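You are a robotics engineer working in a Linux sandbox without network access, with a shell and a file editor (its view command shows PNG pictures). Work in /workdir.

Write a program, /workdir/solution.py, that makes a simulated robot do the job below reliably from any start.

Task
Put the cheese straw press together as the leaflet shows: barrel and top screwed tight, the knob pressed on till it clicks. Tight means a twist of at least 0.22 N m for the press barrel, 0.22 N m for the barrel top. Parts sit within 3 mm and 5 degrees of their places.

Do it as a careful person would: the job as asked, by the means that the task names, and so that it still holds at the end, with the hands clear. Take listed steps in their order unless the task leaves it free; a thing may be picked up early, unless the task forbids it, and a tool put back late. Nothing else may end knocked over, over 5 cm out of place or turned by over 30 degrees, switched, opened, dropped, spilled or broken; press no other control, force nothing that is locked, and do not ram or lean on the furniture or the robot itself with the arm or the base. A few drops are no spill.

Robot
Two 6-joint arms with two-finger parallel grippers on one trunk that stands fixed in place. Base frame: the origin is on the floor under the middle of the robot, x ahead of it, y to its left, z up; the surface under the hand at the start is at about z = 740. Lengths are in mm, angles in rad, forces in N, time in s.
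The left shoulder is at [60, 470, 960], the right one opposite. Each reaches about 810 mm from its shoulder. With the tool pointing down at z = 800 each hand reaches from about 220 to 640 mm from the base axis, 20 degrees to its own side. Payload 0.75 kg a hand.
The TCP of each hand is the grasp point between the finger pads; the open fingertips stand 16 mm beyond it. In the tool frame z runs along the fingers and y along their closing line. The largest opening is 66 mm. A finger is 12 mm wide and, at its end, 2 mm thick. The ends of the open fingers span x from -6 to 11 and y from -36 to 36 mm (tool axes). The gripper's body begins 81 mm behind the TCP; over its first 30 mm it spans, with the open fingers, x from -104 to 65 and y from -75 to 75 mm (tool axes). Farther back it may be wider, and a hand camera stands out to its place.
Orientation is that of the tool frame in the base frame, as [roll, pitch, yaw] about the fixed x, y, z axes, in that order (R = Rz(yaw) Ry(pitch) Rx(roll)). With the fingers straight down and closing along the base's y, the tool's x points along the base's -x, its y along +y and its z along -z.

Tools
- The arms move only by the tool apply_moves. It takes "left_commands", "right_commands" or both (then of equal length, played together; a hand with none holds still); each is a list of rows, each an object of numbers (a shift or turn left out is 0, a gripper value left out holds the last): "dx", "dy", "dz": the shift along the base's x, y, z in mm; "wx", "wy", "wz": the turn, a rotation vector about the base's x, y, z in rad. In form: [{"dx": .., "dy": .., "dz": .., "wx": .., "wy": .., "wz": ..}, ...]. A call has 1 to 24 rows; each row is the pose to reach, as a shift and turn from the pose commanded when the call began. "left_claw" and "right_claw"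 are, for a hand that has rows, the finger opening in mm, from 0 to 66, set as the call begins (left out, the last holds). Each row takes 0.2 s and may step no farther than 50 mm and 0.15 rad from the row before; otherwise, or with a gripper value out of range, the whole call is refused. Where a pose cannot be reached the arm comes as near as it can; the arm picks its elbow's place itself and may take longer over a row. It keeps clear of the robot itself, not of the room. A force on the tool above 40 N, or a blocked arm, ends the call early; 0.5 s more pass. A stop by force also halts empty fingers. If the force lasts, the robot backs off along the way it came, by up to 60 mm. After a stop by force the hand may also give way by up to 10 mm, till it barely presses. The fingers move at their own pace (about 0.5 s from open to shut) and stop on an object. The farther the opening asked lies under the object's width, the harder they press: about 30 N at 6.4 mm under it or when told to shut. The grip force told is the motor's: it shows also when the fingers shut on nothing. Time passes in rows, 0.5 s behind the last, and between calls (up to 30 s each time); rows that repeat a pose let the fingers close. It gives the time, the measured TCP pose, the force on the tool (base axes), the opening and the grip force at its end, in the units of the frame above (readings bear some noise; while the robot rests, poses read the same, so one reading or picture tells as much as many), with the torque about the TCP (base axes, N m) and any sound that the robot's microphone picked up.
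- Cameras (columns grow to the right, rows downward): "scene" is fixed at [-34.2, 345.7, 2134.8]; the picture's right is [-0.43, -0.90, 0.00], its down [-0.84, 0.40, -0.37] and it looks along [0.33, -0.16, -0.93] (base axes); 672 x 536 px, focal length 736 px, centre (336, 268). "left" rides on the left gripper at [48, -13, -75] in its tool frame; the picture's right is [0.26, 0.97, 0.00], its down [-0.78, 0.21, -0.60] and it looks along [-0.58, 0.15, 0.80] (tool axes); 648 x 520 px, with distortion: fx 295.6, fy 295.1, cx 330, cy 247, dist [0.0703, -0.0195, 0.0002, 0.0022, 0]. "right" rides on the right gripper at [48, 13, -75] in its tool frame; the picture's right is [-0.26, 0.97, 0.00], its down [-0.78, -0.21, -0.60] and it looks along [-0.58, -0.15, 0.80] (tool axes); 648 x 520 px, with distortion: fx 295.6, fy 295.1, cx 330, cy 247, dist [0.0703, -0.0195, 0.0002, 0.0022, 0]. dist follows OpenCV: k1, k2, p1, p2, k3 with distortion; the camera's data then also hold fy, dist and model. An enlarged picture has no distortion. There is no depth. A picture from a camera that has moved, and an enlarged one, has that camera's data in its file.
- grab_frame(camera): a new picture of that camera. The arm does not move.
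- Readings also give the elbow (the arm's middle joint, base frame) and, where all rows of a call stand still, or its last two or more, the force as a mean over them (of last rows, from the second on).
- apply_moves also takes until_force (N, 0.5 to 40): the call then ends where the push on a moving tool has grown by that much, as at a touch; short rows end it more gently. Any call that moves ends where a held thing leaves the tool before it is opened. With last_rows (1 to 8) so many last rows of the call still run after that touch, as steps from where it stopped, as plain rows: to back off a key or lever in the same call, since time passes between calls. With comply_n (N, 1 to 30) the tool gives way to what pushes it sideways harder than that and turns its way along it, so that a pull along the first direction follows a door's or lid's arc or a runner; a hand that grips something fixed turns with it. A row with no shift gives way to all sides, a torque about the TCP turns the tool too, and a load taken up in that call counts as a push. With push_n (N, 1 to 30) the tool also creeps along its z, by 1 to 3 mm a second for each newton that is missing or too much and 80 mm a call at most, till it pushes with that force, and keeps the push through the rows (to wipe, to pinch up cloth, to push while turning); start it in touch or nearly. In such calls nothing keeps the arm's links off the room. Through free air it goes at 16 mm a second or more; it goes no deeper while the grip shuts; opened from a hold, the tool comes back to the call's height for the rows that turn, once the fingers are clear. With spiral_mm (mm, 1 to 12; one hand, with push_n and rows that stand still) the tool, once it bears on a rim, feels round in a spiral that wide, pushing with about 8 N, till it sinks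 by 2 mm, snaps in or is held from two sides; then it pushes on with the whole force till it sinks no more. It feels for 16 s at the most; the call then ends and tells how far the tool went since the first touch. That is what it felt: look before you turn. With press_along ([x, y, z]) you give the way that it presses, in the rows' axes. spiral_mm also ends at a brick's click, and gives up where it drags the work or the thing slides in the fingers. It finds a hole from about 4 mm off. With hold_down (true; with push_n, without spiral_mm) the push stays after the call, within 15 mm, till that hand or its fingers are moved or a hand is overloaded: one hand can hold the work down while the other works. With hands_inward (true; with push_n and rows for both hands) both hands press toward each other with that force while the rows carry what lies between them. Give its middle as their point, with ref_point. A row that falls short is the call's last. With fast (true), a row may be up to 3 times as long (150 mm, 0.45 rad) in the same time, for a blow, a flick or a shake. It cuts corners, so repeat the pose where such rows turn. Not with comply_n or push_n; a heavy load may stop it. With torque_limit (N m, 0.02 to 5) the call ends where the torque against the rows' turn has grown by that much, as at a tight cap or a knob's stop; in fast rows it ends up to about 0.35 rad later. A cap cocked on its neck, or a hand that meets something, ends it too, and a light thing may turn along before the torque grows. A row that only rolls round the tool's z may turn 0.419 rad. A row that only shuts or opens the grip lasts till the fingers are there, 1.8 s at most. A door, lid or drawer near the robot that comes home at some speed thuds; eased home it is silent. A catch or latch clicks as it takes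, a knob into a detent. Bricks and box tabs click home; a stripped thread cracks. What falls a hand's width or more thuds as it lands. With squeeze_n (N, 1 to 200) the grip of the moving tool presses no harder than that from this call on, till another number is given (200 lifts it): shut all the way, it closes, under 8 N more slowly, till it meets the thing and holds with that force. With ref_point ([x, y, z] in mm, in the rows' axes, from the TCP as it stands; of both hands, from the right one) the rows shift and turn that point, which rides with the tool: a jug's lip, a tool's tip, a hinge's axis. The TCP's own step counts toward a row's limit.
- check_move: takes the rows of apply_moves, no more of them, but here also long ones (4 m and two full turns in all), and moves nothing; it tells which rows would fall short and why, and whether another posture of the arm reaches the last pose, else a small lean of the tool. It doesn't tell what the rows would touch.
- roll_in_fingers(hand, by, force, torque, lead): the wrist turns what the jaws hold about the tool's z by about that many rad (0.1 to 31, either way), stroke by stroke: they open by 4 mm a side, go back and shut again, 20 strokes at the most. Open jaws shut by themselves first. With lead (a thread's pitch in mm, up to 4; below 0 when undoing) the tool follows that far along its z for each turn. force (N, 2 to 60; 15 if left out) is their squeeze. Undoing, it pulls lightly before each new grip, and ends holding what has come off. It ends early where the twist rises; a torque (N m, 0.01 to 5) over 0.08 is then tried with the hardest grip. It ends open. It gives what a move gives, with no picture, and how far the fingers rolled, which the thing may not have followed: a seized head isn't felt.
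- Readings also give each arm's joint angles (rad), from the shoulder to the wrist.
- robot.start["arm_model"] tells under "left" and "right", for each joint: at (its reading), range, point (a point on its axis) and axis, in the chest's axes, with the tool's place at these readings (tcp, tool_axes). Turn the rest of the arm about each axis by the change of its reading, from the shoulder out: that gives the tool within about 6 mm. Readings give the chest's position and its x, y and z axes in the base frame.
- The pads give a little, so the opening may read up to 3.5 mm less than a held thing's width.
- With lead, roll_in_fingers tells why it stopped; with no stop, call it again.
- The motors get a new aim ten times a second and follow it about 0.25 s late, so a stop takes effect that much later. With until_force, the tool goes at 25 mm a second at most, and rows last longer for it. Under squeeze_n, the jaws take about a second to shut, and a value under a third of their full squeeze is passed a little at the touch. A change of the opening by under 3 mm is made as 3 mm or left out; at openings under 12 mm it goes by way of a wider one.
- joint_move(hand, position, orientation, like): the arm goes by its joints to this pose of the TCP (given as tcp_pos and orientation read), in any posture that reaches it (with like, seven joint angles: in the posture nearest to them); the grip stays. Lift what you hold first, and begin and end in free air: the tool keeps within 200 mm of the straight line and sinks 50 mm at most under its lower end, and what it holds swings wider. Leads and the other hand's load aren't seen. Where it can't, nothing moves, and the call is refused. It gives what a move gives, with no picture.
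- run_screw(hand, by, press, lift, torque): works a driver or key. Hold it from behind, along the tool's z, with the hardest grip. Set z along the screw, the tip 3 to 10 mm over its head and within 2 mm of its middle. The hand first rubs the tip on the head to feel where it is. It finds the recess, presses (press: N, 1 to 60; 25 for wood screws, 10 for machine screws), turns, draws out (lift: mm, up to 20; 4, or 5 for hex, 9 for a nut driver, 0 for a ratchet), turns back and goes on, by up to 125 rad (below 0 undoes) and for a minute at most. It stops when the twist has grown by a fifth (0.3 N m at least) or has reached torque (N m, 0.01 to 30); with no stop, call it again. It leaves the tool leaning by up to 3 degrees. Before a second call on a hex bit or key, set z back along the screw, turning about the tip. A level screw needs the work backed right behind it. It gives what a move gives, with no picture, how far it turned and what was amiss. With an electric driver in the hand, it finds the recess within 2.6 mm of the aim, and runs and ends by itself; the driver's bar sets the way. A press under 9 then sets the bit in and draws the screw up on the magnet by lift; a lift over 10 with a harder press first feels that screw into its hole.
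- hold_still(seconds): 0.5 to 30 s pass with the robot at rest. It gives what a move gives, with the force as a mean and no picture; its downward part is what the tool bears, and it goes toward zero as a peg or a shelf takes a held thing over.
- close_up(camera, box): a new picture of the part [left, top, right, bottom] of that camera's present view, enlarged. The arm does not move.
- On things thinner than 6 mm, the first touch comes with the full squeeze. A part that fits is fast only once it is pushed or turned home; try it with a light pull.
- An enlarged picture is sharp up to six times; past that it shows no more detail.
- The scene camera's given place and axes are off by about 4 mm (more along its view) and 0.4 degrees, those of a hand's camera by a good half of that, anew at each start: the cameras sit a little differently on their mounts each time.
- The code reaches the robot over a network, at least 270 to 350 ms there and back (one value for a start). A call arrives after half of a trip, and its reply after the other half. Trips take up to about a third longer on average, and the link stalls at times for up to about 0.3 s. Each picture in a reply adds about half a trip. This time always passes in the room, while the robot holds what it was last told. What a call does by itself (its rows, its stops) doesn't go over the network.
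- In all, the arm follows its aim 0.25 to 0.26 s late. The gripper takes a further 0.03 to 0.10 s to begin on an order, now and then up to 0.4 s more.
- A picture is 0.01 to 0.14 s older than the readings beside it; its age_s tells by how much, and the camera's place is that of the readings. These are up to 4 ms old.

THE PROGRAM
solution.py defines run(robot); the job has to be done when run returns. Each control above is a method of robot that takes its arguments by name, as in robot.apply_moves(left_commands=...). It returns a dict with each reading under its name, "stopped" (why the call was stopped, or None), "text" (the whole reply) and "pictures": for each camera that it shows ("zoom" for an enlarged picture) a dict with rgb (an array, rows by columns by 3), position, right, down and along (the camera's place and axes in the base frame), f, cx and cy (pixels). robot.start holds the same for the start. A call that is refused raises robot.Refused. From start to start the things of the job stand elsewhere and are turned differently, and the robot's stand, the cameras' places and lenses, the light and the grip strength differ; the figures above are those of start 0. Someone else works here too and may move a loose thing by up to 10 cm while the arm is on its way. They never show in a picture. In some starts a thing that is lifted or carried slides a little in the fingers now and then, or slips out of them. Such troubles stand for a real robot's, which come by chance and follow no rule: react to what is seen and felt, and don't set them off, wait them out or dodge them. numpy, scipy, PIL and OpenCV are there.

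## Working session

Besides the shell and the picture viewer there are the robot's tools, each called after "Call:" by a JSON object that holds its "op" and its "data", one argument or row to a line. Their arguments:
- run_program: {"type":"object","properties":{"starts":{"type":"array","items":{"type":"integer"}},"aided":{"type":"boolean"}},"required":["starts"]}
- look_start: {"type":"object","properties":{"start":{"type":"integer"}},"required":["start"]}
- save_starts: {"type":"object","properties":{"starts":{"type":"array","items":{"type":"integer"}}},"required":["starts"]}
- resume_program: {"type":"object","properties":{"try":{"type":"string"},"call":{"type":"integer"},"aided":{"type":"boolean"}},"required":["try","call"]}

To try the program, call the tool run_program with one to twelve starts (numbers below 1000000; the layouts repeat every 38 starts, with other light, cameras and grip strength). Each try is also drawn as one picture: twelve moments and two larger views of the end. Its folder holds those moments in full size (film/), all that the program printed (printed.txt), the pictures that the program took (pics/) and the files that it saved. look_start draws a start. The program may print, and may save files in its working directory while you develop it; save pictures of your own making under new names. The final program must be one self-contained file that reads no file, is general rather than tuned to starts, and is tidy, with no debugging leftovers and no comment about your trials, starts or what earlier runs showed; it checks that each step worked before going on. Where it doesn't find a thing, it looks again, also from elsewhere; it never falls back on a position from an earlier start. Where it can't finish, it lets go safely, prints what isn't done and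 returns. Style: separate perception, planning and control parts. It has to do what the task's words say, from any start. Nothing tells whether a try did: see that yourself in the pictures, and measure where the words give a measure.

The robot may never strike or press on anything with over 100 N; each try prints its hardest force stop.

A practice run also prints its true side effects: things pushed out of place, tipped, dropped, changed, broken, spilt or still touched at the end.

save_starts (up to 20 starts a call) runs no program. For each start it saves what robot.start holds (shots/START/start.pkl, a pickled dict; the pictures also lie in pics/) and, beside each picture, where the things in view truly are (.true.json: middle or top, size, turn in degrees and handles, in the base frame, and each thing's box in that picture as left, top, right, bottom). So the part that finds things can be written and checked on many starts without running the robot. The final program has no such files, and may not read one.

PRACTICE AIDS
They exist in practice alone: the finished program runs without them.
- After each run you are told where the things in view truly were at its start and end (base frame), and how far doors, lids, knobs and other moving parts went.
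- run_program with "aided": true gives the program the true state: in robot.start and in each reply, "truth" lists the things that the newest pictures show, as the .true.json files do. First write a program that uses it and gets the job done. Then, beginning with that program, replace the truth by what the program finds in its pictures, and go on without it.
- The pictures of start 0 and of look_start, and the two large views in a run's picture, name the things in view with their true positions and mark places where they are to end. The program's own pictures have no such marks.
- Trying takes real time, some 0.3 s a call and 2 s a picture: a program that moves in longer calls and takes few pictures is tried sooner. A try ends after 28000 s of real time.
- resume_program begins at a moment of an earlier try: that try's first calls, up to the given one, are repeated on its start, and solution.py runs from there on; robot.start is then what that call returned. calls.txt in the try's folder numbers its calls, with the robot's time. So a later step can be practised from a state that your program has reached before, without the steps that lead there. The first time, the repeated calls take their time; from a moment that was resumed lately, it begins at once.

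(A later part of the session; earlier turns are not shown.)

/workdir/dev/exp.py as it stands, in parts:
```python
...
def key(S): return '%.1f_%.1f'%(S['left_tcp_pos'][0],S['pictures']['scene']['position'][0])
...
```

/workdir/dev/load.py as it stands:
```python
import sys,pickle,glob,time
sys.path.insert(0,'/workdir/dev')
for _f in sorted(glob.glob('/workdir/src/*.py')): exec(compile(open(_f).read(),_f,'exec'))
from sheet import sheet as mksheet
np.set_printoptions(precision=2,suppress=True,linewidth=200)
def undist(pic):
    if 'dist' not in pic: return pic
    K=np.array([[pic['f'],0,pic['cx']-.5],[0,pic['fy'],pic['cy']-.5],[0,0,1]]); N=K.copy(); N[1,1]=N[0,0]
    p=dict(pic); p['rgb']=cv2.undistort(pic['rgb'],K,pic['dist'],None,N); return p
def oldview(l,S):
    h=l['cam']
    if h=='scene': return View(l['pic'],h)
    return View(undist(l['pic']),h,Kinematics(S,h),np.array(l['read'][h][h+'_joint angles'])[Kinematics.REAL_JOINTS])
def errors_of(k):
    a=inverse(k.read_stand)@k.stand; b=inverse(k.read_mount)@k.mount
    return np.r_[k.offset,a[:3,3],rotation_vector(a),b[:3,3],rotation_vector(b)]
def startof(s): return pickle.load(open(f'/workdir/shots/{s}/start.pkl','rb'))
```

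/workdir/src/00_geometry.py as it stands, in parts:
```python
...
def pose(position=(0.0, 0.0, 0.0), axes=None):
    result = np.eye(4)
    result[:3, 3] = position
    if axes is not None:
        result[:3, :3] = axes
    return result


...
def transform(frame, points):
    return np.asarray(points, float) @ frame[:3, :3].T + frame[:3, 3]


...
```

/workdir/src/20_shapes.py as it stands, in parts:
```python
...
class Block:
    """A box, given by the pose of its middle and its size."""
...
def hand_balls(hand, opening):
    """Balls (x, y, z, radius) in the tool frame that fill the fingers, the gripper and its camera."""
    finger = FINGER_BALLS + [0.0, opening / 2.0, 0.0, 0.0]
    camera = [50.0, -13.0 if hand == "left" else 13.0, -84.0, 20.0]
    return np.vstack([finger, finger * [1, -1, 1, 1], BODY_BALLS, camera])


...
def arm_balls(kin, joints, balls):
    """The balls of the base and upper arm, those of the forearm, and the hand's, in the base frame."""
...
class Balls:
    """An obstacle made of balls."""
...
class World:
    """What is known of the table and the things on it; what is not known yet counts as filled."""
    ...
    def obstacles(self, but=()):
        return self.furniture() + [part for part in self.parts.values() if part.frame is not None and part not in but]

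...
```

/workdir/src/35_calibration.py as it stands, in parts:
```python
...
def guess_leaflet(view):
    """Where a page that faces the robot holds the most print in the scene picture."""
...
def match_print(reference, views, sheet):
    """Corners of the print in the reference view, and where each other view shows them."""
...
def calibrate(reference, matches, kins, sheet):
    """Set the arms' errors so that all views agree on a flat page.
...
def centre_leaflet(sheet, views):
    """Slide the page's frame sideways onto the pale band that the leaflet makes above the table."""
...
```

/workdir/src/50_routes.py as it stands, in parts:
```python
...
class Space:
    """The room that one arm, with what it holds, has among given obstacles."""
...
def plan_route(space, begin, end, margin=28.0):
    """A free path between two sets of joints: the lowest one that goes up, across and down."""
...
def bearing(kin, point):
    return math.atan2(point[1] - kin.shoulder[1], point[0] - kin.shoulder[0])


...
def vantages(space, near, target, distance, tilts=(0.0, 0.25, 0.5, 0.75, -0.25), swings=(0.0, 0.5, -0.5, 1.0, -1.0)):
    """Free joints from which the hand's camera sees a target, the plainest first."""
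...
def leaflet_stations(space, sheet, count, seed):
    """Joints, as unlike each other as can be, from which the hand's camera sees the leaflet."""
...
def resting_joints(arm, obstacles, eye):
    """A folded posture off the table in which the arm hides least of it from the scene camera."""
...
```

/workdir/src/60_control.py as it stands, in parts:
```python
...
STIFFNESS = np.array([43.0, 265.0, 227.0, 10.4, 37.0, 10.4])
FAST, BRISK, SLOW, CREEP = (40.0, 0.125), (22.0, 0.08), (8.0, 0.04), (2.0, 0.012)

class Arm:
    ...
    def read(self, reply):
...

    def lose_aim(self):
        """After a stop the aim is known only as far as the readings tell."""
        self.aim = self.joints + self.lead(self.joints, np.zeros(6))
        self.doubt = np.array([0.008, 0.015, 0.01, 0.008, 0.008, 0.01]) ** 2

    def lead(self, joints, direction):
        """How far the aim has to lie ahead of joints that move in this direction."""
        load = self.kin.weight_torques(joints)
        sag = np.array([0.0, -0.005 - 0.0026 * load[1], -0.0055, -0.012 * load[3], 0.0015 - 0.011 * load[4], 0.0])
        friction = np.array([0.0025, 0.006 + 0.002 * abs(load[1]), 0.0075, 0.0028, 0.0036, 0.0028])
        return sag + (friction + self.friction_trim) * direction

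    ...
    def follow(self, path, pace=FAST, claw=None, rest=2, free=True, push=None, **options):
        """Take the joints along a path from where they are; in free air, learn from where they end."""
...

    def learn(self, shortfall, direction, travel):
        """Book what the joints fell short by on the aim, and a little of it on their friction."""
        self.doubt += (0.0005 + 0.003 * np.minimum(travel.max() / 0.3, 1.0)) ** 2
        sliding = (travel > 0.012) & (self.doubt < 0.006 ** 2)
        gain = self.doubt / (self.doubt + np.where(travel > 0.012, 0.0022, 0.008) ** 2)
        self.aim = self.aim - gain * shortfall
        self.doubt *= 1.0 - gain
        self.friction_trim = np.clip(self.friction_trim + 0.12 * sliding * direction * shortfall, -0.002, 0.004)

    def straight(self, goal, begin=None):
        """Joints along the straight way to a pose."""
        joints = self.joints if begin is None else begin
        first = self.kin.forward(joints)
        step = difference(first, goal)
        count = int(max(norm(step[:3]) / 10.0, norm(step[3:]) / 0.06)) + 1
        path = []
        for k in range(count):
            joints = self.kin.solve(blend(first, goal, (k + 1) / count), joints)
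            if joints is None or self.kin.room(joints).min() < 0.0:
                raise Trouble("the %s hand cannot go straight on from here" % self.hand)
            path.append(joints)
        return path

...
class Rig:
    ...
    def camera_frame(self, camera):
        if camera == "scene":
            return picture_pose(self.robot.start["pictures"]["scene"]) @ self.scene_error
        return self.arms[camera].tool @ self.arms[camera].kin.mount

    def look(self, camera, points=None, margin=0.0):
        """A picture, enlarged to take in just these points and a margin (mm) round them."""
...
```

```bash
cd /workdir; cat > dev/collect.py <<'E'
import sys; sys.path.insert(0,'/workdir/dev')
from exp import *
import traceback
N=[0]; TR={}
def keep(rig,tag,cam,pts=None,margin=0):
    v=rig.look(cam,pts,margin); v.tag=tag; v.truth=rig.last.get('truth',[])
    v.arms={h:(a.joints.copy(),a.opening) for h,a in rig.arms.items()}
    for t in v.truth: TR[t['name'].split()[-1]+(str(int(t['centre'][1]>200)) if 'board' in t['name'] else '')]=t
    pickle.dump(dict(v.__dict__),open('v%03d.pkl'%N[0],'wb')); N[0]+=1
    return v
class Spy:
    def __init__(s,r): s.r=r; s.start=r.start
    def __getattr__(s,n):
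        f=getattr(s.r,n)
        def g(**k):
            s.rig.last=f(**k); return s.rig.last
        return g
def body(a): return Balls(np.vstack(arm_balls(a.kin,a.joints,hand_balls(a.hand,a.opening))))
def run(robot):
    spy=Spy(robot); rig=spy.rig=Rig(spy); W=World(); A=rig.arms
    other=lambda a:A['left' if a.hand=='right' else 'right']
    space=lambda a:Space(a,W.obstacles()+[body(other(a))])
    def visit(a,q,rest=3):
        p=plan_route(space(a),a.joints,q)
        if p is None: print('no route',a.hand,q); return False
        st=a.follow(p,rest=rest)
        if st or abs(q-a.joints).max()>0.02: print('visit',a.hand,st,((q-a.joints)*1e3).round())
        return True
    eye=rig.camera_frame('scene')[:3,3]
    rest={h:resting_joints(a,W.obstacles(),eye) for h,a in A.items()}
    for h in HANDS: visit(A[h],rest[h])
    whole=keep(rig,'scene','scene'); sheet=guess_leaflet(whole)
    ref=keep(rig,'ref','scene',transform(sheet,[[x,y,0] for x in(-210,210) for y in (0,305)]),40)
    tiles=[keep(rig,'tile','scene',[x,y,760],170) for x in (370,620) for y in (-280,0,280,560)]
    del tiles
    V=[]
    for h in HANDS:
        for q in leaflet_stations(space(A[h]),sheet,10,0):
            if visit(A[h],q): V.append(keep(rig,'cal',h))
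        visit(A[h],rest[h])
    t=time.time(); M=match_print(ref,V,sheet); print('matches',[(m[0].camera[0],len(m[2])) for m in M])
    se,page,mis,slack=calibrate(ref,M,{h:a.kin for h,a in A.items()},sheet); rig.scene_error=se
    whole.frame=whole.read_frame@se; page=centre_leaflet(page,[m[0] for m in M]+[whole])
    print('misfit',mis,'slack',np.median(abs(slack),0)*1.48*[1,1,1,57,57,57],np.flatnonzero(np.sum((slack/VIEW_SPREAD)**2,1)>30),'cpu',time.time()-t)
    c=dict({h:errors_of(A[h].kin) for h in HANDS},scene=se,page=page,start=int(os.getcwd().split('start')[-1]))
    pickle.dump(c,open('cal.pkl','wb')); pickle.dump(c,open('/workdir/dev/cal/%s.pkl'%key(robot.start),'wb'))
    print('page',page[:3,3],transform(page,[0,152,-85]),math.degrees(math.atan2(page[1,0],page[0,0])),TR.get('leaflet'))
    del V,M
    for h,ys in (('left',(500,150)),('right',(-200,))):
        a=A[h]
        for k,y in enumerate(ys):
            for x in ((340,600),(600,340))[k]:
                P=np.array([x,y,740.]); b=bearing(a.kin,P)
                q=next(vantages(space(a),a.joints,P,400,swings=(-b,0,-b/2)),None)
                if q is None: print('no vantage',h,P); continue
                if not visit(a,q): continue
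                keep(rig,'over',h); F=rig.camera_frame(h)
                for u in (-.55,.55): keep(rig,'over2',h,transform(F,[u*400,-0.4*400,400]),0.44*400)
        visit(a,rest[h])
    W.surveyed=True; W.leaflet=Block(page@pose([0,152,-100]),[440,325,210])
    for n,t in TR.items():
        C=np.array(t['centre'])
        if n in SHAPES: W.boards.append(Block(pose(C),[2*SHAPES[n].size if t['tilt']>20 else 2*SHAPES[n].span]*2+[t['foot_top_z'][1]-t['foot_top_z'][0]])); W.table_left=max(W.table_left,C[1]+110)
    for h in HANDS:
        a=A[h]
        for n in SHAPES:
            if n not in TR: print('unseen',n); continue
            t=TR[n]; P=np.array(t['centre'])
            if (P[1]>30)!=(h=='left'): continue
            P[2]=t['foot_top_z'][1]-10
            q=next((q for d in (150,190,240,320) for q in vantages(space(a),a.joints,P,d)),None)
            if q is None: print('no vantage',n); continue
            if not visit(a,q): continue
            keep(rig,'near '+n,h); keep(rig,'close '+n,h,np.array(t['centre']),SHAPES[n].size+15)
        visit(a,rest[h])
    pickle.dump(TR,open('truth.pkl','wb')); print('done',rig.reply['time'],time.process_time())
E
cat > solution.py <<'E'
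import sys; sys.path.insert(0,'/workdir/dev')
from collect import run
E
```

```text
(no output)
```

Call:
{"op": "run_program", "data": {
  "starts": [0,3,11,15],
  "aided": true
}}

```text
start 0: the program ran to its end; ended at 261 s after 120 calls; force stops 0; side effects: none; picture: runs/021_start0/film.png
truly, at the start (base frame, mm): press foot ring middle [461.0, 154.0, 758.0], turned -87.0 degrees; star die middle [545.0, 423.0, 756.0], turned -83.0 degrees; plunger middle [382.0, -104.0, 832.0], turned -62.0 degrees; finger yoke middle [393.0, 593.0, 755.0], turned 165.0 degrees; stop collar middle [383.0, 134.0, 749.0], turned -165.0 degrees; press barrel middle [573.0, 252.0, 795.0], turned -56.0 degrees; barrel top middle [392.0, 252.0, 748.0], turned 139.0 degrees; palm knob middle [569.0, -10.0, 765.0], turned -165.0 degrees; maple board middle [450.0, -100.0, 745.0], turned -92.0 degrees; maple board middle [459.0, 514.0, 745.0], turned -74.0 degrees; leaflet middle [800.0, 235.0, 873.0], turned -81.0 degrees
truly, at the end (base frame, mm): press foot ring middle [461.0, 154.0, 758.0], turned -87.0 degrees; star die middle [545.0, 423.0, 756.0], turned -83.0 degrees; plunger middle [382.0, -104.0, 832.0], turned -62.0 degrees; finger yoke middle [393.0, 593.0, 755.0], turned 165.0 degrees; stop collar middle [383.0, 134.0, 749.0], turned -165.0 degrees; press barrel middle [573.0, 252.0, 795.0], turned -56.0 degrees; barrel top middle [392.0, 252.0, 748.0], turned 139.0 degrees; palm knob middle [569.0, -10.0, 765.0], turned -165.0 degrees; maple board middle [459.0, 514.0, 745.0], turned -74.0 degrees
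visit left None [  4. -24.  28.  -5. -13.  26.]
visit left None [ -6.   4.  21.  37. -23. -50.]
visit right None [  3. -13.  24.  -7. -12.   7.]
visit right None [ -1.  13. -23.  -3.   7.  -1.]
visit right None [  2.   0.   3. -19.  -1.  24.]
matches [('l', 149), ('l', 139), ('l', 123), ('l', 178), ('l', 156), ('l', 139), ('l', 188), ('l', 169), ('l', 172), ('l', 173), ('r', 168), ('r', 184), ('r', 157), ('r', 171), ('r', 173), ('r', 165), ('r', 163), ('r', 134), ('r', 170), ('r', 147)]
misfit 0.03970434418725688 slack [0.13 0.08 0.1  0.01 0.02 0.01] [2 4] cpu 5.023309946060181
page [700.32 218.22 740.  ] [848.27 240.46 829.14] -81.45157563354493 {'name': 'leaflet', 'centre': [800.0, 235.0, 873.0], 'size': [420.0, 193.0, 265.0], 'yaw': -81.0, 'tilt': 0, 'foot_top_z': [740.0, 1005.0]}
visit right None [  0. -29.  54.   7. -29.   9.]
done 260.8 10.412249885

start 3: the program ran to its end; ended at 245 s after 115 calls; force stops 0; side effects: none; picture: runs/021_start3/film.png
truly, at the start (base frame, mm): press foot ring middle [410.0, 214.0, 758.0], turned -87.0 degrees; star die middle [452.0, 340.0, 746.0], turned -46.0 degrees; plunger middle [516.0, -204.0, 832.0], turned -146.0 degrees; finger yoke middle [316.0, 519.0, 755.0], turned 105.0 degrees; stop collar middle [471.0, 72.0, 749.0], turned -86.0 degrees; press barrel middle [487.0, 549.0, 805.0], turned 168.0 degrees; barrel top middle [291.0, 23.0, 757.0], turned 165.0 degrees; palm knob middle [452.0, -215.0, 765.0], turned -9.0 degrees; maple board middle [404.0, -112.0, 745.0], turned -92.0 degrees
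truly, at the end (base frame, mm): press foot ring middle [410.0, 214.0, 758.0], turned -87.0 degrees; star die middle [452.0, 340.0, 746.0], turned -46.0 degrees; plunger middle [516.0, -204.0, 832.0], turned -146.0 degrees; finger yoke middle [316.0, 519.0, 755.0], turned 105.0 degrees; stop collar middle [471.0, 72.0, 749.0], turned -86.0 degrees; press barrel middle [487.0, 549.0, 805.0], turned 168.0 degrees; palm knob middle [469.0, -148.0, 765.0], turned -9.0 degrees; maple board middle [385.0, 518.0, 745.0], turned -89.0 degrees; maple board middle [404.0, -112.0, 745.0], turned -92.0 degrees
visit left None [  0. -47.  83.  -1. -32.   2.]
visit left None [  5.  -2.  19.  -0. -13. -23.]
visit left None [ -5. -37.  41.   8. -12.  -7.]
visit right None [  2.   2. -13. -10.   8.  21.]
visit right None [  1.  -2.  22.  32. -18. -47.]
matches [('l', 143), ('l', 146), ('l', 112), ('l', 161), ('l', 127), ('l', 175), ('l', 129), ('l', 117), ('l', 170), ('l', 179), ('r', 159), ('r', 147), ('r', 143), ('r', 171), ('r', 174), ('r', 122), ('r', 165), ('r', 143), ('r', 146), ('r', 186)]
misfit 0.04584690310782946 slack [0.1  0.06 0.05 0.01 0.02 0.01] [1] cpu 4.4207353591918945
page [672.78 184.23 740.  ] [821.06 204.21 829.13] -82.32752222034965 {'name': 'leaflet', 'centre': [766.0, 200.0, 873.0], 'size': [420.0, 193.0, 265.0], 'yaw': -82.0, 'tilt': 0, 'foot_top_z': [740.0, 1005.0]}
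done 244.7 9.786630186

start 11: the program ran to its end; ended at 263 s after 119 calls; force stops 0; side effects: none; picture: runs/021_start11/film.png
truly, at the start (base frame, mm): press foot ring middle [496.0, 71.0, 758.0], turned -120.0 degrees; star die middle [406.0, 197.0, 751.0], turned -127.0 degrees; plunger middle [714.0, -249.0, 753.0], turned 85.0 degrees; finger yoke middle [338.0, 302.0, 755.0], turned -31.0 degrees; stop collar middle [347.0, -129.0, 759.0], turned 137.0 degrees; press barrel middle [642.0, 350.0, 766.0], turned -92.0 degrees; barrel top middle [431.0, -46.0, 755.0], turned 12.0 degrees; palm knob middle [416.0, -321.0, 755.0], turned 165.0 degrees; maple board middle [447.0, -187.0, 745.0], turned -96.0 degrees
truly, at the end (base frame, mm): press foot ring middle [496.0, 71.0, 758.0], turned -120.0 degrees; star die middle [406.0, 197.0, 751.0], turned -127.0 degrees; plunger middle [714.0, -249.0, 753.0], turned 85.0 degrees; finger yoke middle [338.0, 302.0, 755.0], turned -31.0 degrees; stop collar middle [348.0, -197.0, 759.0], turned 139.0 degrees; press barrel middle [642.0, 350.0, 766.0], turned -92.0 degrees; barrel top middle [431.0, -46.0, 755.0], turned 12.0 degrees; palm knob middle [416.0, -321.0, 755.0], turned 165.0 degrees; maple board middle [427.0, 349.0, 745.0], turned -81.0 degrees
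visit left None [  5.  -2.   5. -27.  -2.  27.]
visit left None [  3.  16. -31.  -1.   9.  12.]
visit right None [ -1. -15.  54.   6. -31. -11.]
visit right None [  2.  12. -26.  -6.  18.   7.]
matches [('l', 161), ('l', 169), ('l', 130), ('l', 173), ('l', 164), ('l', 183), ('l', 167), ('l', 97), ('l', 175), ('l', 175), ('r', 191), ('r', 176), ('r', 134), ('r', 186), ('r', 200), ('r', 170), ('r', 185), ('r', 181), ('r', 175), ('r', 193)]
misfit 0.04330387596060348 slack [0.05 0.09 0.11 0.01 0.01 0.01] [] cpu 5.154258966445923
page [711.75  42.04 740.  ] [861.2   48.98 829.14] -87.34126661037519 {'name': 'leaflet', 'centre': [809.0, 48.0, 873.0], 'size': [420.0, 193.0, 265.0], 'yaw': -87.0, 'tilt': 0, 'foot_top_z': [740.0, 1005.0]}
done 263.1 10.136534507

start 15: the program ran to its end; ended at 260 s after 119 calls; force stops 0; side effects: none; picture: runs/021_start15/film.png
truly, at the start (base frame, mm): press foot ring middle [452.0, 58.0, 758.0], turned -103.0 degrees; star die middle [283.0, 311.0, 756.0], turned 4.0 degrees; plunger middle [430.0, -168.0, 832.0], turned 124.0 degrees; finger yoke middle [393.0, 436.0, 755.0], turned 148.0 degrees; stop collar middle [408.0, -51.0, 749.0], turned -19.0 degrees; press barrel middle [275.0, 168.0, 766.0], turned 169.0 degrees; barrel top middle [615.0, 113.0, 748.0], turned 110.0 degrees; palm knob middle [609.0, -140.0, 765.0], turned -86.0 degrees; maple board middle [426.0, 340.0, 745.0], turned -98.0 degrees; maple board middle [483.0, -221.0, 745.0], turned -85.0 degrees
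truly, at the end (base frame, mm): press foot ring middle [452.0, 58.0, 758.0], turned -103.0 degrees; star die middle [283.0, 311.0, 756.0], turned 4.0 degrees; plunger middle [430.0, -168.0, 832.0], turned 124.0 degrees; finger yoke middle [393.0, 436.0, 755.0], turned 148.0 degrees; stop collar middle [408.0, -51.0, 749.0], turned -19.0 degrees; press barrel middle [275.0, 168.0, 766.0], turned 169.0 degrees; barrel top middle [615.0, 113.0, 748.0], turned 110.0 degrees; palm knob middle [609.0, -140.0, 765.0], turned -86.0 degrees; maple board middle [426.0, 340.0, 745.0], turned -98.0 degrees
visit left None [  3.   1.   3.  15.  -7. -24.]
visit left None [  2. -15.  34.  -7. -11.  -8.]
visit right None [ -2. -18.  20.   2. -10.   6.]
visit right None [  0.  -4.  50.   6. -40. -10.]
matches [('l', 158), ('l', 114), ('l', 159), ('l', 195), ('l', 67), ('l', 215), ('l', 73), ('l', 97), ('l', 163), ('l', 191), ('r', 190), ('r', 198), ('r', 144), ('r', 205), ('r', 219), ('r', 194), ('r', 199), ('r', 190), ('r', 183), ('r', 211)]
misfit 0.04822735143930856 slack [0.08 0.1  0.17 0.02 0.01 0.01] [13] cpu 4.908665657043457
page [721.35   2.96 740.  ] [865.42  43.28 829.14] -74.36452221800485 {'name': 'leaflet', 'centre': [817.0, 30.0, 873.0], 'size': [420.0, 193.0, 265.0], 'yaw': -74.0, 'tilt': 0, 'foot_top_z': [740.0, 1005.0]}
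visit left None [ -0. -23.  30.   1.  -8.  -0.]
done 260.0 10.089286596
```

```bash
cd /workdir; python - <<'E'
import re
p='src/60_control.py'; s=open(p).read()
a=s.index('    def lose_aim(self):'); b=s.index('    def lead(self')
s=s[:a]+'''    def lose_aim(self):
        """After a stop the aim is known only as far as the readings tell."""
        self.aim = self.joints + self.lead(self.joints, np.zeros(6))
        self.doubt = np.diag([12.0] * 3 + [0.03] * 3) ** 2

'''+s[b:]
a=s.index('    def learn(self'); b=s.index('    def straight(self')
s=s[:a]+'''    def learn(self, shortfall, direction, travel):
        """Book what the joints fell short by on the aim, and a little of it on their friction."""
        self.doubt += np.diag(AIM_DRIFT * (0.15 + min(travel.max() / 0.3, 1.0))) ** 2
        jacobian = self.nominal.jacobian(self.joints)
        inverted = np.linalg.pinv(jacobian, 1e-5)
        doubt = inverted @ self.doubt @ inverted.T
        gain = doubt @ np.linalg.inv(doubt + np.diag(np.where(travel > 0.012, JOINT_SCATTER, 4.0 * JOINT_SCATTER)) ** 2)
        self.aim = self.aim - gain @ shortfall
        self.doubt = jacobian @ (doubt - gain @ doubt) @ jacobian.T
        left_over = np.clip(shortfall - gain @ shortfall, -0.004, 0.004)
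        self.friction_trim = np.clip(self.friction_trim + 0.2 * (travel > 0.012) * direction * left_over, -0.002, 0.004)

'''+s[b:]
s=s.replace('''FAST, BRISK''','''JOINT_SCATTER = np.array([0.001, 0.003, 0.002, 0.0015, 0.0015, 0.0015])
AIM_DRIFT = np.array([0.6] * 3 + [0.0015] * 3)
FAST, BRISK''')
open(p,'w').write(s)
p='dev/collect.py'; s=open(p).read()
s=s.replace("if st or abs(q-a.joints).max()>0.02: print('visit',a.hand,st,((q-a.joints)*1e3).round())","LOG.append((a.hand,q,a.joints.copy(),a.aim.copy(),p,a.friction_trim.copy(),st)); pickle.dump(LOG,open('moves.pkl','wb'))\n        if st: print('visit',st)")
s=s.replace("N=[0]; TR={}","N=[0]; TR={}; LOG=[]").replace("print('matches',[(m[0].camera[0],len(m[2])) for m in M])","print('matches',len(M),min(len(m[2]) for m in M))").replace(",TR.get('leaflet'))",",TR['leaflet']['centre'],TR['leaflet']['yaw'])")
open(p,'w').write(s)
E
```

```text
(no output)
```

Call:
{"op": "run_program", "data": {
  "starts": [1,2,4,5,6,7,8,9],
  "aided": true
}}

```text
start 1: the program ran to its end; ended at 248 s after 115 calls; force stops 0; side effects: none; picture: runs/022_start1/film.png
truly, at the start (base frame, mm): press foot ring middle [491.0, 119.0, 758.0], turned -80.0 degrees; star die middle [445.0, 43.0, 746.0], turned -83.0 degrees; plunger middle [619.0, -193.0, 822.0], turned -167.0 degrees; finger yoke middle [334.0, 137.0, 745.0], turned -160.0 degrees; stop collar middle [306.0, -229.0, 759.0], turned -71.0 degrees; press barrel middle [570.0, 495.0, 805.0], turned 132.0 degrees; barrel top middle [370.0, -117.0, 758.0], turned 59.0 degrees; palm knob middle [586.0, 48.0, 755.0], turned 43.0 degrees; maple board middle [441.0, -162.0, 745.0], turned -85.0 degrees
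truly, at the end (base frame, mm): press foot ring middle [491.0, 119.0, 758.0], turned -80.0 degrees; star die middle [445.0, 43.0, 746.0], turned -83.0 degrees; plunger middle [619.0, -193.0, 822.0], turned -167.0 degrees; finger yoke middle [334.0, 137.0, 745.0], turned -160.0 degrees; stop collar middle [306.0, -229.0, 759.0], turned -71.0 degrees; press barrel middle [570.0, 495.0, 805.0], turned 132.0 degrees; barrel top middle [370.0, -117.0, 758.0], turned 59.0 degrees; palm knob middle [586.0, 48.0, 755.0], turned 43.0 degrees; maple board middle [470.0, 467.0, 745.0], turned -85.0 degrees
matches 20 118
misfit 0.04213997371286382 slack [0.07 0.13 0.15 0.03 0.01 0.02] [15 18] cpu 4.911574840545654
page [709.63 160.   740.  ] [859.15 164.79 829.16] -88.16553453478407 [804.0, 164.0, 873.0] -88.0
done 247.9 10.105685462

start 2: the program ran to its end; ended at 262 s after 117 calls; force stops 0; side effects: none; picture: runs/022_start2/film.png
truly, at the start (base frame, mm): press foot ring middle [534.0, 206.0, 758.0], turned -104.0 degrees; star die middle [377.0, 172.0, 746.0], turned -8.0 degrees; plunger middle [541.0, -223.0, 832.0], turned -149.0 degrees; finger yoke middle [376.0, 312.0, 745.0], turned 147.0 degrees; stop collar middle [311.0, -107.0, 759.0], turned 122.0 degrees; press barrel middle [609.0, 396.0, 805.0], turned 44.0 degrees; barrel top middle [593.0, 94.0, 748.0], turned 69.0 degrees; palm knob middle [369.0, 18.0, 765.0], turned -80.0 degrees; maple board middle [458.0, -104.0, 745.0], turned -93.0 degrees
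truly, at the end (base frame, mm): press foot ring middle [534.0, 206.0, 758.0], turned -104.0 degrees; star die middle [377.0, 172.0, 746.0], turned -8.0 degrees; plunger middle [541.0, -223.0, 832.0], turned -149.0 degrees; finger yoke middle [376.0, 312.0, 745.0], turned 147.0 degrees; stop collar middle [311.0, -107.0, 759.0], turned 122.0 degrees; press barrel middle [609.0, 396.0, 805.0], turned 44.0 degrees; barrel top middle [593.0, 94.0, 748.0], turned 69.0 degrees; palm knob middle [369.0, 18.0, 765.0], turned -80.0 degrees; maple board middle [509.0, 448.0, 745.0], turned -106.0 degrees
matches 20 107
misfit 0.05361948680094031 slack [0.05 0.07 0.09 0.01 0.01 0.01] [10] cpu 4.153999090194702
page [773.34 171.89 740.  ] [916.33 215.89 829.15] -72.89765032711678 [865.0, 207.0, 873.0] -73.0
done 262.2 9.669726708

start 4: the program ran to its end; ended at 232 s after 112 calls; force stops 0; side effects: none; picture: runs/022_start4/film.png
truly, at the start (base frame, mm): press foot ring middle [413.0, 281.0, 758.0], turned -96.0 degrees; star die middle [487.0, 584.0, 756.0], turned 141.0 degrees; plunger middle [372.0, -275.0, 753.0], turned 161.0 degrees; finger yoke middle [523.0, 299.0, 745.0], turned 59.0 degrees; stop collar middle [476.0, -163.0, 759.0], turned -10.0 degrees; press barrel middle [297.0, 514.0, 805.0], turned -170.0 degrees; barrel top middle [315.0, -28.0, 758.0], turned 50.0 degrees; palm knob middle [506.0, 31.0, 765.0], turned 88.0 degrees; maple board middle [382.0, -25.0, 745.0], turned -101.0 degrees; leaflet middle [744.0, 226.0, 873.0], turned -94.0 degrees; maple board middle [432.0, 548.0, 745.0], turned -86.0 degrees
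truly, at the end (base frame, mm): press foot ring middle [413.0, 281.0, 758.0], turned -96.0 degrees; star die middle [487.0, 584.0, 756.0], turned 141.0 degrees; plunger middle [372.0, -275.0, 753.0], turned 161.0 degrees; finger yoke middle [523.0, 299.0, 745.0], turned 59.0 degrees; stop collar middle [476.0, -163.0, 759.0], turned -10.0 degrees; press barrel middle [297.0, 514.0, 805.0], turned -170.0 degrees; barrel top middle [315.0, -28.0, 758.0], turned 50.0 degrees; palm knob middle [506.0, 31.0, 765.0], turned 88.0 degrees; maple board middle [432.0, 548.0, 745.0], turned -86.0 degrees
matches 20 101
misfit 0.04931762006847151 slack [0.14 0.11 0.08 0.02 0.02 0.02] [4 6] cpu 4.516343116760254
page [644.97 234.   740.  ] [794.23 223.87 829.15] -93.8792589077449 [744.0, 226.0, 873.0] -94.0
done 231.8 9.788995047

start 5: the program ran to its end; ended at 260 s after 119 calls; force stops 0; side effects: none; picture: runs/022_start5/film.png
truly, at the start (base frame, mm): press foot ring middle [390.0, 113.0, 758.0], turned -111.0 degrees; star die middle [514.0, 196.0, 746.0], turned 17.0 degrees; plunger middle [346.0, -58.0, 832.0], turned -40.0 degrees; finger yoke middle [464.0, 507.0, 755.0], turned -135.0 degrees; stop collar middle [497.0, -130.0, 759.0], turned 141.0 degrees; press barrel middle [363.0, 323.0, 805.0], turned -86.0 degrees; barrel top middle [291.0, 104.0, 748.0], turned -63.0 degrees; palm knob middle [441.0, 62.0, 755.0], turned -91.0 degrees; maple board middle [388.0, -138.0, 745.0], turned -97.0 degrees; maple board middle [387.0, 444.0, 745.0], turned -85.0 degrees; leaflet middle [708.0, 160.0, 873.0], turned -84.0 degrees
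truly, at the end (base frame, mm): press foot ring middle [390.0, 113.0, 758.0], turned -111.0 degrees; star die middle [514.0, 196.0, 746.0], turned 17.0 degrees; plunger middle [346.0, -58.0, 832.0], turned -40.0 degrees; finger yoke middle [464.0, 507.0, 755.0], turned -135.0 degrees; stop collar middle [497.0, -130.0, 759.0], turned 141.0 degrees; press barrel middle [363.0, 323.0, 805.0], turned -86.0 degrees; barrel top middle [291.0, 104.0, 748.0], turned -63.0 degrees; palm knob middle [441.0, 62.0, 755.0], turned -91.0 degrees; maple board middle [387.0, 444.0, 745.0], turned -85.0 degrees
matches 20 107
misfit 0.05368911287149558 slack [0.19 0.11 0.12 0.02 0.02 0.02] [10 12 13 15 16 19] cpu 4.544625520706177
page [608.54 144.14 740.  ] [757.54 157.81 829.12] -84.75946065535524 [708.0, 160.0, 873.0] -84.0
done 259.8 10.12312516

start 6: the program ran to its end; ended at 256 s after 119 calls; force stops 0; side effects: none; picture: runs/022_start6/film.png
truly, at the start (base frame, mm): press foot ring middle [496.0, 293.0, 758.0], turned -104.0 degrees; star die middle [440.0, 498.0, 756.0], turned 133.0 degrees; plunger middle [490.0, 191.0, 822.0], turned -107.0 degrees; finger yoke middle [321.0, 659.0, 755.0], turned 7.0 degrees; stop collar middle [534.0, 86.0, 759.0], turned 91.0 degrees; press barrel middle [328.0, 396.0, 795.0], turned -73.0 degrees; barrel top middle [532.0, -36.0, 758.0], turned 45.0 degrees; palm knob middle [385.0, 224.0, 755.0], turned -39.0 degrees; maple board middle [437.0, -9.0, 745.0], turned -90.0 degrees
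truly, at the end (base frame, mm): press foot ring middle [496.0, 293.0, 758.0], turned -104.0 degrees; star die middle [440.0, 498.0, 756.0], turned 133.0 degrees; plunger middle [490.0, 191.0, 822.0], turned -107.0 degrees; stop collar middle [534.0, 86.0, 759.0], turned 91.0 degrees; press barrel middle [328.0, 396.0, 795.0], turned -73.0 degrees; barrel top middle [532.0, -36.0, 758.0], turned 45.0 degrees; palm knob middle [385.0, 224.0, 755.0], turned -39.0 degrees; maple board middle [410.0, 591.0, 745.0], turned -92.0 degrees
matches 20 142
misfit 0.05315170980627215 slack [0.12 0.09 0.13 0.01 0.01 0.01] [10 12 14 16] cpu 4.816747188568115
page [643.74 260.05 740.  ] [792.2  241.54 829.13] -97.1064376603585 [745.0, 255.0, 873.0] -96.0
done 256.1 11.654605251

start 7: the program ran to its end; ended at 265 s after 119 calls; force stops 0; side effects: none; picture: runs/022_start7/film.png
truly, at the start (base frame, mm): press foot ring middle [513.0, 159.0, 758.0], turned -95.0 degrees; star die middle [440.0, 332.0, 746.0], turned 9.0 degrees; plunger middle [616.0, -89.0, 832.0], turned 97.0 degrees; finger yoke middle [541.0, 462.0, 755.0], turned 19.0 degrees; stop collar middle [338.0, -143.0, 759.0], turned 7.0 degrees; press barrel middle [426.0, 637.0, 805.0], turned 30.0 degrees; barrel top middle [615.0, -236.0, 756.0], turned -51.0 degrees; palm knob middle [660.0, 59.0, 755.0], turned -64.0 degrees; maple board middle [478.0, -113.0, 745.0], turned -88.0 degrees
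truly, at the end (base frame, mm): press foot ring middle [513.0, 159.0, 758.0], turned -95.0 degrees; star die middle [440.0, 332.0, 746.0], turned 9.0 degrees; plunger middle [616.0, -89.0, 832.0], turned 97.0 degrees; finger yoke middle [541.0, 462.0, 755.0], turned 19.0 degrees; stop collar middle [338.0, -143.0, 759.0], turned 7.0 degrees; press barrel middle [426.0, 637.0, 805.0], turned 30.0 degrees; barrel top middle [615.0, -236.0, 756.0], turned -51.0 degrees; palm knob middle [660.0, 59.0, 755.0], turned -64.0 degrees; maple board middle [526.0, 525.0, 745.0], turned -90.0 degrees
matches 20 127
misfit 0.04545151023182825 slack [0.12 0.12 0.16 0.02 0.01 0.01] [3] cpu 4.489725589752197
page [761.7 206.  740. ] [911.32 205.91 829.13] -90.03482984521658 [863.0, 201.0, 873.0] -90.0
done 265.3 10.048070328

start 8: the program ran to its end; ended at 257 s after 119 calls; force stops 0; side effects: none; picture: runs/022_start8/film.png
truly, at the start (base frame, mm): press foot ring middle [446.0, 182.0, 758.0], turned -113.0 degrees; star die middle [311.0, 80.0, 746.0], turned -104.0 degrees; plunger middle [416.0, 105.0, 772.0], turned -6.0 degrees; finger yoke middle [523.0, 488.0, 755.0], turned -139.0 degrees; stop collar middle [531.0, 113.0, 749.0], turned -157.0 degrees; press barrel middle [324.0, 397.0, 805.0], turned -34.0 degrees; barrel top middle [553.0, -32.0, 754.0], turned 77.0 degrees; palm knob middle [332.0, -225.0, 765.0], turned 53.0 degrees; maple board middle [415.0, -141.0, 745.0], turned -107.0 degrees; maple board middle [437.0, 417.0, 745.0], turned -104.0 degrees
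truly, at the end (base frame, mm): press foot ring middle [446.0, 182.0, 758.0], turned -113.0 degrees; star die middle [311.0, 80.0, 746.0], turned -104.0 degrees; plunger middle [416.0, 105.0, 772.0], turned -6.0 degrees; finger yoke middle [523.0, 488.0, 755.0], turned -139.0 degrees; stop collar middle [531.0, 113.0, 749.0], turned -157.0 degrees; press barrel middle [324.0, 397.0, 805.0], turned -34.0 degrees; barrel top middle [553.0, -32.0, 754.0], turned 77.0 degrees; palm knob middle [332.0, -225.0, 765.0], turned 53.0 degrees; maple board middle [437.0, 417.0, 745.0], turned -104.0 degrees
matches 20 95
misfit 0.05029872788129808 slack [0.1  0.09 0.12 0.01 0.02 0.01] [5 8] cpu 4.266290187835693
page [660.26 154.02 740.  ] [809.54 164.   829.14] -86.1739484809539 [755.0, 168.0, 873.0] -86.0
done 257.2 9.678191859

start 9: the program ran to its end; ended at 258 s after 118 calls; force stops 0; side effects: none; picture: runs/022_start9/film.png
truly, at the start (base frame, mm): press foot ring middle [476.0, 105.0, 758.0], turned -84.0 degrees; star die middle [589.0, 375.0, 756.0], turned -62.0 degrees; plunger middle [558.0, 92.0, 822.0], turned -70.0 degrees; finger yoke middle [435.0, 609.0, 753.0], turned 144.0 degrees; stop collar middle [394.0, 61.0, 749.0], turned 72.0 degrees; press barrel middle [331.0, 253.0, 795.0], turned 42.0 degrees; barrel top middle [316.0, -240.0, 758.0], turned 149.0 degrees; palm knob middle [491.0, -265.0, 765.0], turned -30.0 degrees; maple board middle [452.0, -148.0, 745.0], turned -99.0 degrees; maple board middle [454.0, 474.0, 745.0], turned -84.0 degrees
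truly, at the end (base frame, mm): press foot ring middle [476.0, 105.0, 758.0], turned -84.0 degrees; star die middle [589.0, 375.0, 756.0], turned -62.0 degrees; plunger middle [558.0, 92.0, 822.0], turned -70.0 degrees; finger yoke middle [435.0, 609.0, 753.0], turned 144.0 degrees; stop collar middle [481.0, 26.0, 749.0], turned 76.0 degrees; press barrel middle [331.0, 253.0, 795.0], turned 42.0 degrees; barrel top middle [316.0, -240.0, 758.0], turned 149.0 degrees; palm knob middle [491.0, -265.0, 765.0], turned -30.0 degrees; maple board middle [454.0, 474.0, 745.0], turned -84.0 degrees
matches 20 100
misfit 0.04573897475373201 slack [0.06 0.13 0.1  0.01 0.01 0.01] [] cpu 4.464391469955444
page [676.56 112.01 740.  ] [826.03 105.33 829.13] -92.55952077112343 [775.0, 113.0, 873.0] -92.0
done 257.6 9.800658617
```

Call:
{"op": "run_program", "data": {
  "starts": [10,12,13,14,16,17,18,19],
  "aided": true
}}

```text
start 10: the program ran to its end; ended at 238 s after 114 calls; force stops 0; side effects: none; picture: runs/023_start10/film.png
truly, at the start (base frame, mm): press foot ring middle [475.0, 160.0, 758.0], turned -104.0 degrees; star die middle [604.0, 199.0, 746.0], turned -48.0 degrees; plunger middle [701.0, -83.0, 753.0], turned -110.0 degrees; finger yoke middle [471.0, 621.0, 754.0], turned -76.0 degrees; stop collar middle [327.0, 121.0, 749.0], turned 138.0 degrees; press barrel middle [597.0, 564.0, 805.0], turned -107.0 degrees; barrel top middle [485.0, -208.0, 758.0], turned -151.0 degrees; palm knob middle [530.0, -124.0, 765.0], turned -123.0 degrees; maple board middle [431.0, -87.0, 745.0], turned -97.0 degrees
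truly, at the end (base frame, mm): press foot ring middle [475.0, 160.0, 758.0], turned -104.0 degrees; star die middle [604.0, 199.0, 746.0], turned -48.0 degrees; plunger middle [701.0, -83.0, 753.0], turned -110.0 degrees; finger yoke middle [471.0, 621.0, 754.0], turned -76.0 degrees; stop collar middle [327.0, 121.0, 749.0], turned 138.0 degrees; press barrel middle [597.0, 564.0, 805.0], turned -107.0 degrees; barrel top middle [485.0, -208.0, 758.0], turned -151.0 degrees; palm knob middle [530.0, -124.0, 765.0], turned -123.0 degrees; maple board middle [451.0, 492.0, 745.0], turned -91.0 degrees
matches 20 103
misfit 0.0519857995260935 slack [0.08 0.1  0.09 0.01 0.01 0.01] [1 7] cpu 4.797914505004883
page [694.39 129.24 740.  ] [841.28 157.7  829.14] -79.03490363499951 [790.0, 151.0, 873.0] -79.0
done 238.2 10.653891419

start 12: the program ran to its end; ended at 260 s after 118 calls; force stops 0; side effects: none; picture: runs/023_start12/film.png
truly, at the start (base frame, mm): press foot ring middle [435.0, 97.0, 758.0], turned -90.0 degrees; star die middle [531.0, 338.0, 756.0], turned -107.0 degrees; plunger middle [457.0, 3.0, 822.0], turned -17.0 degrees; finger yoke middle [471.0, 184.0, 745.0], turned 5.0 degrees; stop collar middle [417.0, -145.0, 759.0], turned 160.0 degrees; press barrel middle [321.0, 434.0, 805.0], turned 111.0 degrees; barrel top middle [551.0, 84.0, 748.0], turned -176.0 degrees; palm knob middle [502.0, -205.0, 765.0], turned -37.0 degrees; maple board middle [415.0, -209.0, 745.0], turned -80.0 degrees; maple board middle [397.0, 419.0, 745.0], turned -89.0 degrees
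truly, at the end (base frame, mm): press foot ring middle [435.0, 97.0, 758.0], turned -90.0 degrees; star die middle [531.0, 338.0, 756.0], turned -107.0 degrees; plunger middle [457.0, 3.0, 822.0], turned -17.0 degrees; finger yoke middle [557.0, 155.0, 745.0], turned 4.0 degrees; stop collar middle [417.0, -145.0, 759.0], turned 160.0 degrees; press barrel middle [321.0, 434.0, 805.0], turned 111.0 degrees; barrel top middle [551.0, 84.0, 748.0], turned -176.0 degrees; palm knob middle [502.0, -205.0, 765.0], turned -37.0 degrees; maple board middle [397.0, 419.0, 745.0], turned -89.0 degrees
matches 20 89
misfit 0.04180832077548757 slack [0.07 0.09 0.09 0.01 0.01 0.01] [] cpu 4.7081286907196045
page [667.77 118.02 740.  ] [817.14 126.62 829.14] -86.70353724253589 [763.0, 128.0, 873.0] -86.0
done 260.0 10.536390568

start 13: the program ran to its end; ended at 249 s after 116 calls; force stops 0; side effects: none; picture: runs/023_start13/film.png
truly, at the start (base frame, mm): press foot ring middle [435.0, 250.0, 758.0], turned -93.0 degrees; star die middle [331.0, 196.0, 746.0], turned -75.0 degrees; plunger middle [391.0, -289.0, 753.0], turned 136.0 degrees; finger yoke middle [462.0, 660.0, 755.0], turned -177.0 degrees; stop collar middle [443.0, 83.0, 749.0], turned -126.0 degrees; press barrel middle [340.0, 338.0, 795.0], turned 149.0 degrees; barrel top middle [548.0, 267.0, 748.0], turned 43.0 degrees; palm knob middle [417.0, 144.0, 755.0], turned -34.0 degrees; maple board middle [439.0, -57.0, 745.0], turned -93.0 degrees; maple board middle [410.0, 579.0, 745.0], turned -78.0 degrees
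truly, at the end (base frame, mm): press foot ring middle [435.0, 250.0, 758.0], turned -93.0 degrees; star die middle [331.0, 196.0, 746.0], turned -75.0 degrees; plunger middle [391.0, -289.0, 753.0], turned 136.0 degrees; finger yoke middle [462.0, 660.0, 755.0], turned -177.0 degrees; stop collar middle [443.0, 83.0, 749.0], turned -126.0 degrees; press barrel middle [340.0, 338.0, 795.0], turned 149.0 degrees; barrel top middle [548.0, 267.0, 748.0], turned 43.0 degrees; palm knob middle [417.0, 144.0, 755.0], turned -34.0 degrees; maple board middle [410.0, 579.0, 745.0], turned -78.0 degrees
matches 20 97
misfit 0.04449889760959991 slack [0.18 0.15 0.23 0.02 0.03 0.02] [ 0 10 13 15 16] cpu 4.06010365486145
page [663.18 267.38 740.  ] [808.91 233.46 829.12] -103.10047359040767 [764.0, 249.0, 873.0] -103.0
done 249.0 9.821000428

start 14: the program ran to its end; ended at 239 s after 116 calls; force stops 0; side effects: none; picture: runs/023_start14/film.png
truly, at the start (base frame, mm): press foot ring middle [465.0, 195.0, 758.0], turned -73.0 degrees; star die middle [504.0, 331.0, 746.0], turned -141.0 degrees; plunger middle [421.0, 95.0, 822.0], turned -170.0 degrees; finger yoke middle [560.0, 469.0, 755.0], turned -156.0 degrees; stop collar middle [559.0, -91.0, 759.0], turned 129.0 degrees; press barrel middle [359.0, 317.0, 795.0], turned 47.0 degrees; barrel top middle [354.0, -108.0, 758.0], turned -45.0 degrees; palm knob middle [525.0, 60.0, 755.0], turned 134.0 degrees; maple board middle [430.0, -110.0, 745.0], turned -89.0 degrees
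truly, at the end (base frame, mm): press foot ring middle [465.0, 195.0, 758.0], turned -73.0 degrees; star die middle [504.0, 331.0, 746.0], turned -141.0 degrees; plunger middle [421.0, 95.0, 822.0], turned -170.0 degrees; finger yoke middle [560.0, 469.0, 755.0], turned -156.0 degrees; stop collar middle [559.0, -91.0, 759.0], turned 129.0 degrees; press barrel middle [359.0, 317.0, 795.0], turned 47.0 degrees; barrel top middle [354.0, -108.0, 758.0], turned -45.0 degrees; palm knob middle [525.0, 60.0, 755.0], turned 134.0 degrees; maple board middle [458.0, 525.0, 745.0], turned -87.0 degrees
matches 20 123
misfit 0.052147740786452346 slack [0.1  0.13 0.1  0.01 0.02 0.02] [] cpu 4.297664165496826
page [695.84 198.01 740.  ] [844.85 211.53 829.13] -84.81364318603148 [790.0, 209.0, 873.0] -85.0
done 238.4 10.040594127

start 16: the program ran to its end; ended at 261 s after 117 calls; force stops 0; side effects: none; picture: runs/023_start16/film.png
truly, at the start (base frame, mm): press foot ring middle [426.0, 109.0, 758.0], turned -91.0 degrees; star die middle [517.0, 214.0, 746.0], turned -31.0 degrees; plunger middle [466.0, -213.0, 832.0], turned -64.0 degrees; finger yoke middle [395.0, 554.0, 753.0], turned -11.0 degrees; stop collar middle [593.0, -258.0, 752.0], turned -88.0 degrees; press barrel middle [595.0, 289.0, 766.0], turned 87.0 degrees; barrel top middle [360.0, 32.0, 748.0], turned 176.0 degrees; palm knob middle [307.0, -91.0, 765.0], turned -145.0 degrees; maple board middle [420.0, -169.0, 745.0], turned -90.0 degrees
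truly, at the end (base frame, mm): press foot ring middle [426.0, 109.0, 758.0], turned -91.0 degrees; star die middle [517.0, 214.0, 746.0], turned -31.0 degrees; plunger middle [466.0, -213.0, 832.0], turned -64.0 degrees; finger yoke middle [395.0, 554.0, 753.0], turned -11.0 degrees; stop collar middle [593.0, -258.0, 752.0], turned -88.0 degrees; press barrel middle [595.0, 289.0, 766.0], turned 87.0 degrees; barrel top middle [360.0, 32.0, 748.0], turned 176.0 degrees; palm knob middle [307.0, -91.0, 765.0], turned -145.0 degrees; maple board middle [365.0, 423.0, 745.0], turned -93.0 degrees
matches 20 114
misfit 0.03906129739917219 slack [0.07 0.07 0.12 0.02 0.01 0.01] [] cpu 4.809285640716553
page [656.81 110.   740.  ] [806.42 110.23 829.13] -89.91064476045126 [751.0, 117.0, 873.0] -90.0
done 260.5 10.819611326

start 17: the program ran to its end; ended at 247 s after 115 calls; force stops 0; side effects: none; picture: runs/023_start17/film.png
truly, at the start (base frame, mm): press foot ring middle [421.0, 280.0, 758.0], turned -57.0 degrees; star die middle [329.0, 642.0, 756.0], turned -86.0 degrees; plunger middle [289.0, -54.0, 832.0], turned -13.0 degrees; finger yoke middle [519.0, 518.0, 755.0], turned -134.0 degrees; stop collar middle [536.0, 124.0, 754.0], turned -114.0 degrees; press barrel middle [460.0, 739.0, 805.0], turned -74.0 degrees; barrel top middle [531.0, 358.0, 748.0], turned -1.0 degrees; palm knob middle [360.0, 120.0, 765.0], turned 108.0 degrees; maple board middle [439.0, 6.0, 745.0], turned -102.0 degrees; maple board middle [427.0, 626.0, 745.0], turned -80.0 degrees; leaflet middle [755.0, 318.0, 873.0], turned -86.0 degrees
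truly, at the end (base frame, mm): press foot ring middle [421.0, 280.0, 758.0], turned -57.0 degrees; star die middle [329.0, 642.0, 756.0], turned -86.0 degrees; plunger middle [289.0, -54.0, 832.0], turned -13.0 degrees; finger yoke middle [519.0, 518.0, 755.0], turned -134.0 degrees; stop collar middle [536.0, 124.0, 754.0], turned -114.0 degrees; press barrel middle [460.0, 739.0, 805.0], turned -74.0 degrees; barrel top middle [531.0, 358.0, 748.0], turned -1.0 degrees; palm knob middle [360.0, 120.0, 765.0], turned 108.0 degrees; maple board middle [427.0, 626.0, 745.0], turned -80.0 degrees
matches 20 103
misfit 0.04753217901647133 slack [0.06 0.08 0.1  0.01 0.01 0.01] [] cpu 4.594454526901245
page [656.87 312.07 740.  ] [806.15 322.17 829.13] -86.129210412231 [755.0, 318.0, 873.0] -86.0
done 247.1 10.715184337

start 18: the program ran to its end; ended at 262 s after 119 calls; force stops 0; side effects: none; picture: runs/023_start18/film.png
truly, at the start (base frame, mm): press foot ring middle [441.0, 119.0, 758.0], turned -63.0 degrees; star die middle [464.0, 335.0, 756.0], turned 0.0 degrees; plunger middle [607.0, -55.0, 832.0], turned -32.0 degrees; finger yoke middle [412.0, 488.0, 755.0], turned 13.0 degrees; stop collar middle [569.0, 78.0, 749.0], turned -10.0 degrees; press barrel middle [598.0, 227.0, 795.0], turned -42.0 degrees; barrel top middle [349.0, 72.0, 748.0], turned -19.0 degrees; palm knob middle [518.0, -238.0, 765.0], turned -122.0 degrees; maple board middle [451.0, -139.0, 745.0], turned -96.0 degrees; maple board middle [421.0, 428.0, 745.0], turned -90.0 degrees; leaflet middle [770.0, 162.0, 873.0], turned -84.0 degrees
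truly, at the end (base frame, mm): press foot ring middle [441.0, 119.0, 758.0], turned -63.0 degrees; star die middle [464.0, 335.0, 756.0], turned 0.0 degrees; plunger middle [607.0, -55.0, 832.0], turned -32.0 degrees; finger yoke middle [412.0, 488.0, 755.0], turned 13.0 degrees; stop collar middle [569.0, 78.0, 749.0], turned -10.0 degrees; press barrel middle [598.0, 227.0, 795.0], turned -42.0 degrees; barrel top middle [349.0, 72.0, 748.0], turned -19.0 degrees; palm knob middle [518.0, -238.0, 765.0], turned -122.0 degrees; maple board middle [421.0, 428.0, 745.0], turned -90.0 degrees
matches 20 115
misfit 0.04853624880641405 slack [0.14 0.1  0.11 0.01 0.02 0.01] [2 8] cpu 4.685003995895386
page [675.07 146.28 740.  ] [824.01 160.41 829.15] -84.57895840993426 [770.0, 162.0, 873.0] -84.0
done 262.3 10.188521677

start 19: the program ran to its end; ended at 260 s after 117 calls; force stops 0; side effects: none; picture: runs/023_start19/film.png
truly, at the start (base frame, mm): press foot ring middle [416.0, 160.0, 758.0], turned -77.0 degrees; star die middle [354.0, 323.0, 746.0], turned 108.0 degrees; plunger middle [550.0, -108.0, 832.0], turned 76.0 degrees; finger yoke middle [479.0, 412.0, 755.0], turned -49.0 degrees; stop collar middle [404.0, -216.0, 759.0], turned 21.0 degrees; press barrel middle [575.0, 267.0, 795.0], turned 109.0 degrees; barrel top middle [307.0, 117.0, 748.0], turned -118.0 degrees; palm knob middle [341.0, -153.0, 765.0], turned -19.0 degrees; maple board middle [438.0, -99.0, 745.0], turned -92.0 degrees
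truly, at the end (base frame, mm): press foot ring middle [470.0, 238.0, 758.0], turned -78.0 degrees; star die middle [354.0, 323.0, 746.0], turned 108.0 degrees; plunger middle [550.0, -108.0, 832.0], turned 76.0 degrees; finger yoke middle [479.0, 412.0, 755.0], turned -49.0 degrees; stop collar middle [404.0, -216.0, 759.0], turned 21.0 degrees; press barrel middle [575.0, 267.0, 795.0], turned 109.0 degrees; barrel top middle [307.0, 117.0, 748.0], turned -118.0 degrees; palm knob middle [341.0, -153.0, 765.0], turned -19.0 degrees; maple board middle [357.0, 499.0, 745.0], turned -92.0 degrees
matches 20 117
misfit 0.04329440179620292 slack [0.06 0.06 0.1  0.01 0.01 0.01] [] cpu 4.740797996520996
page [665.31 174.   740.  ] [814.77 167.27 829.14] -92.57931361091647 [762.0, 171.0, 873.0] -92.0
done 260.1 10.220017296
```

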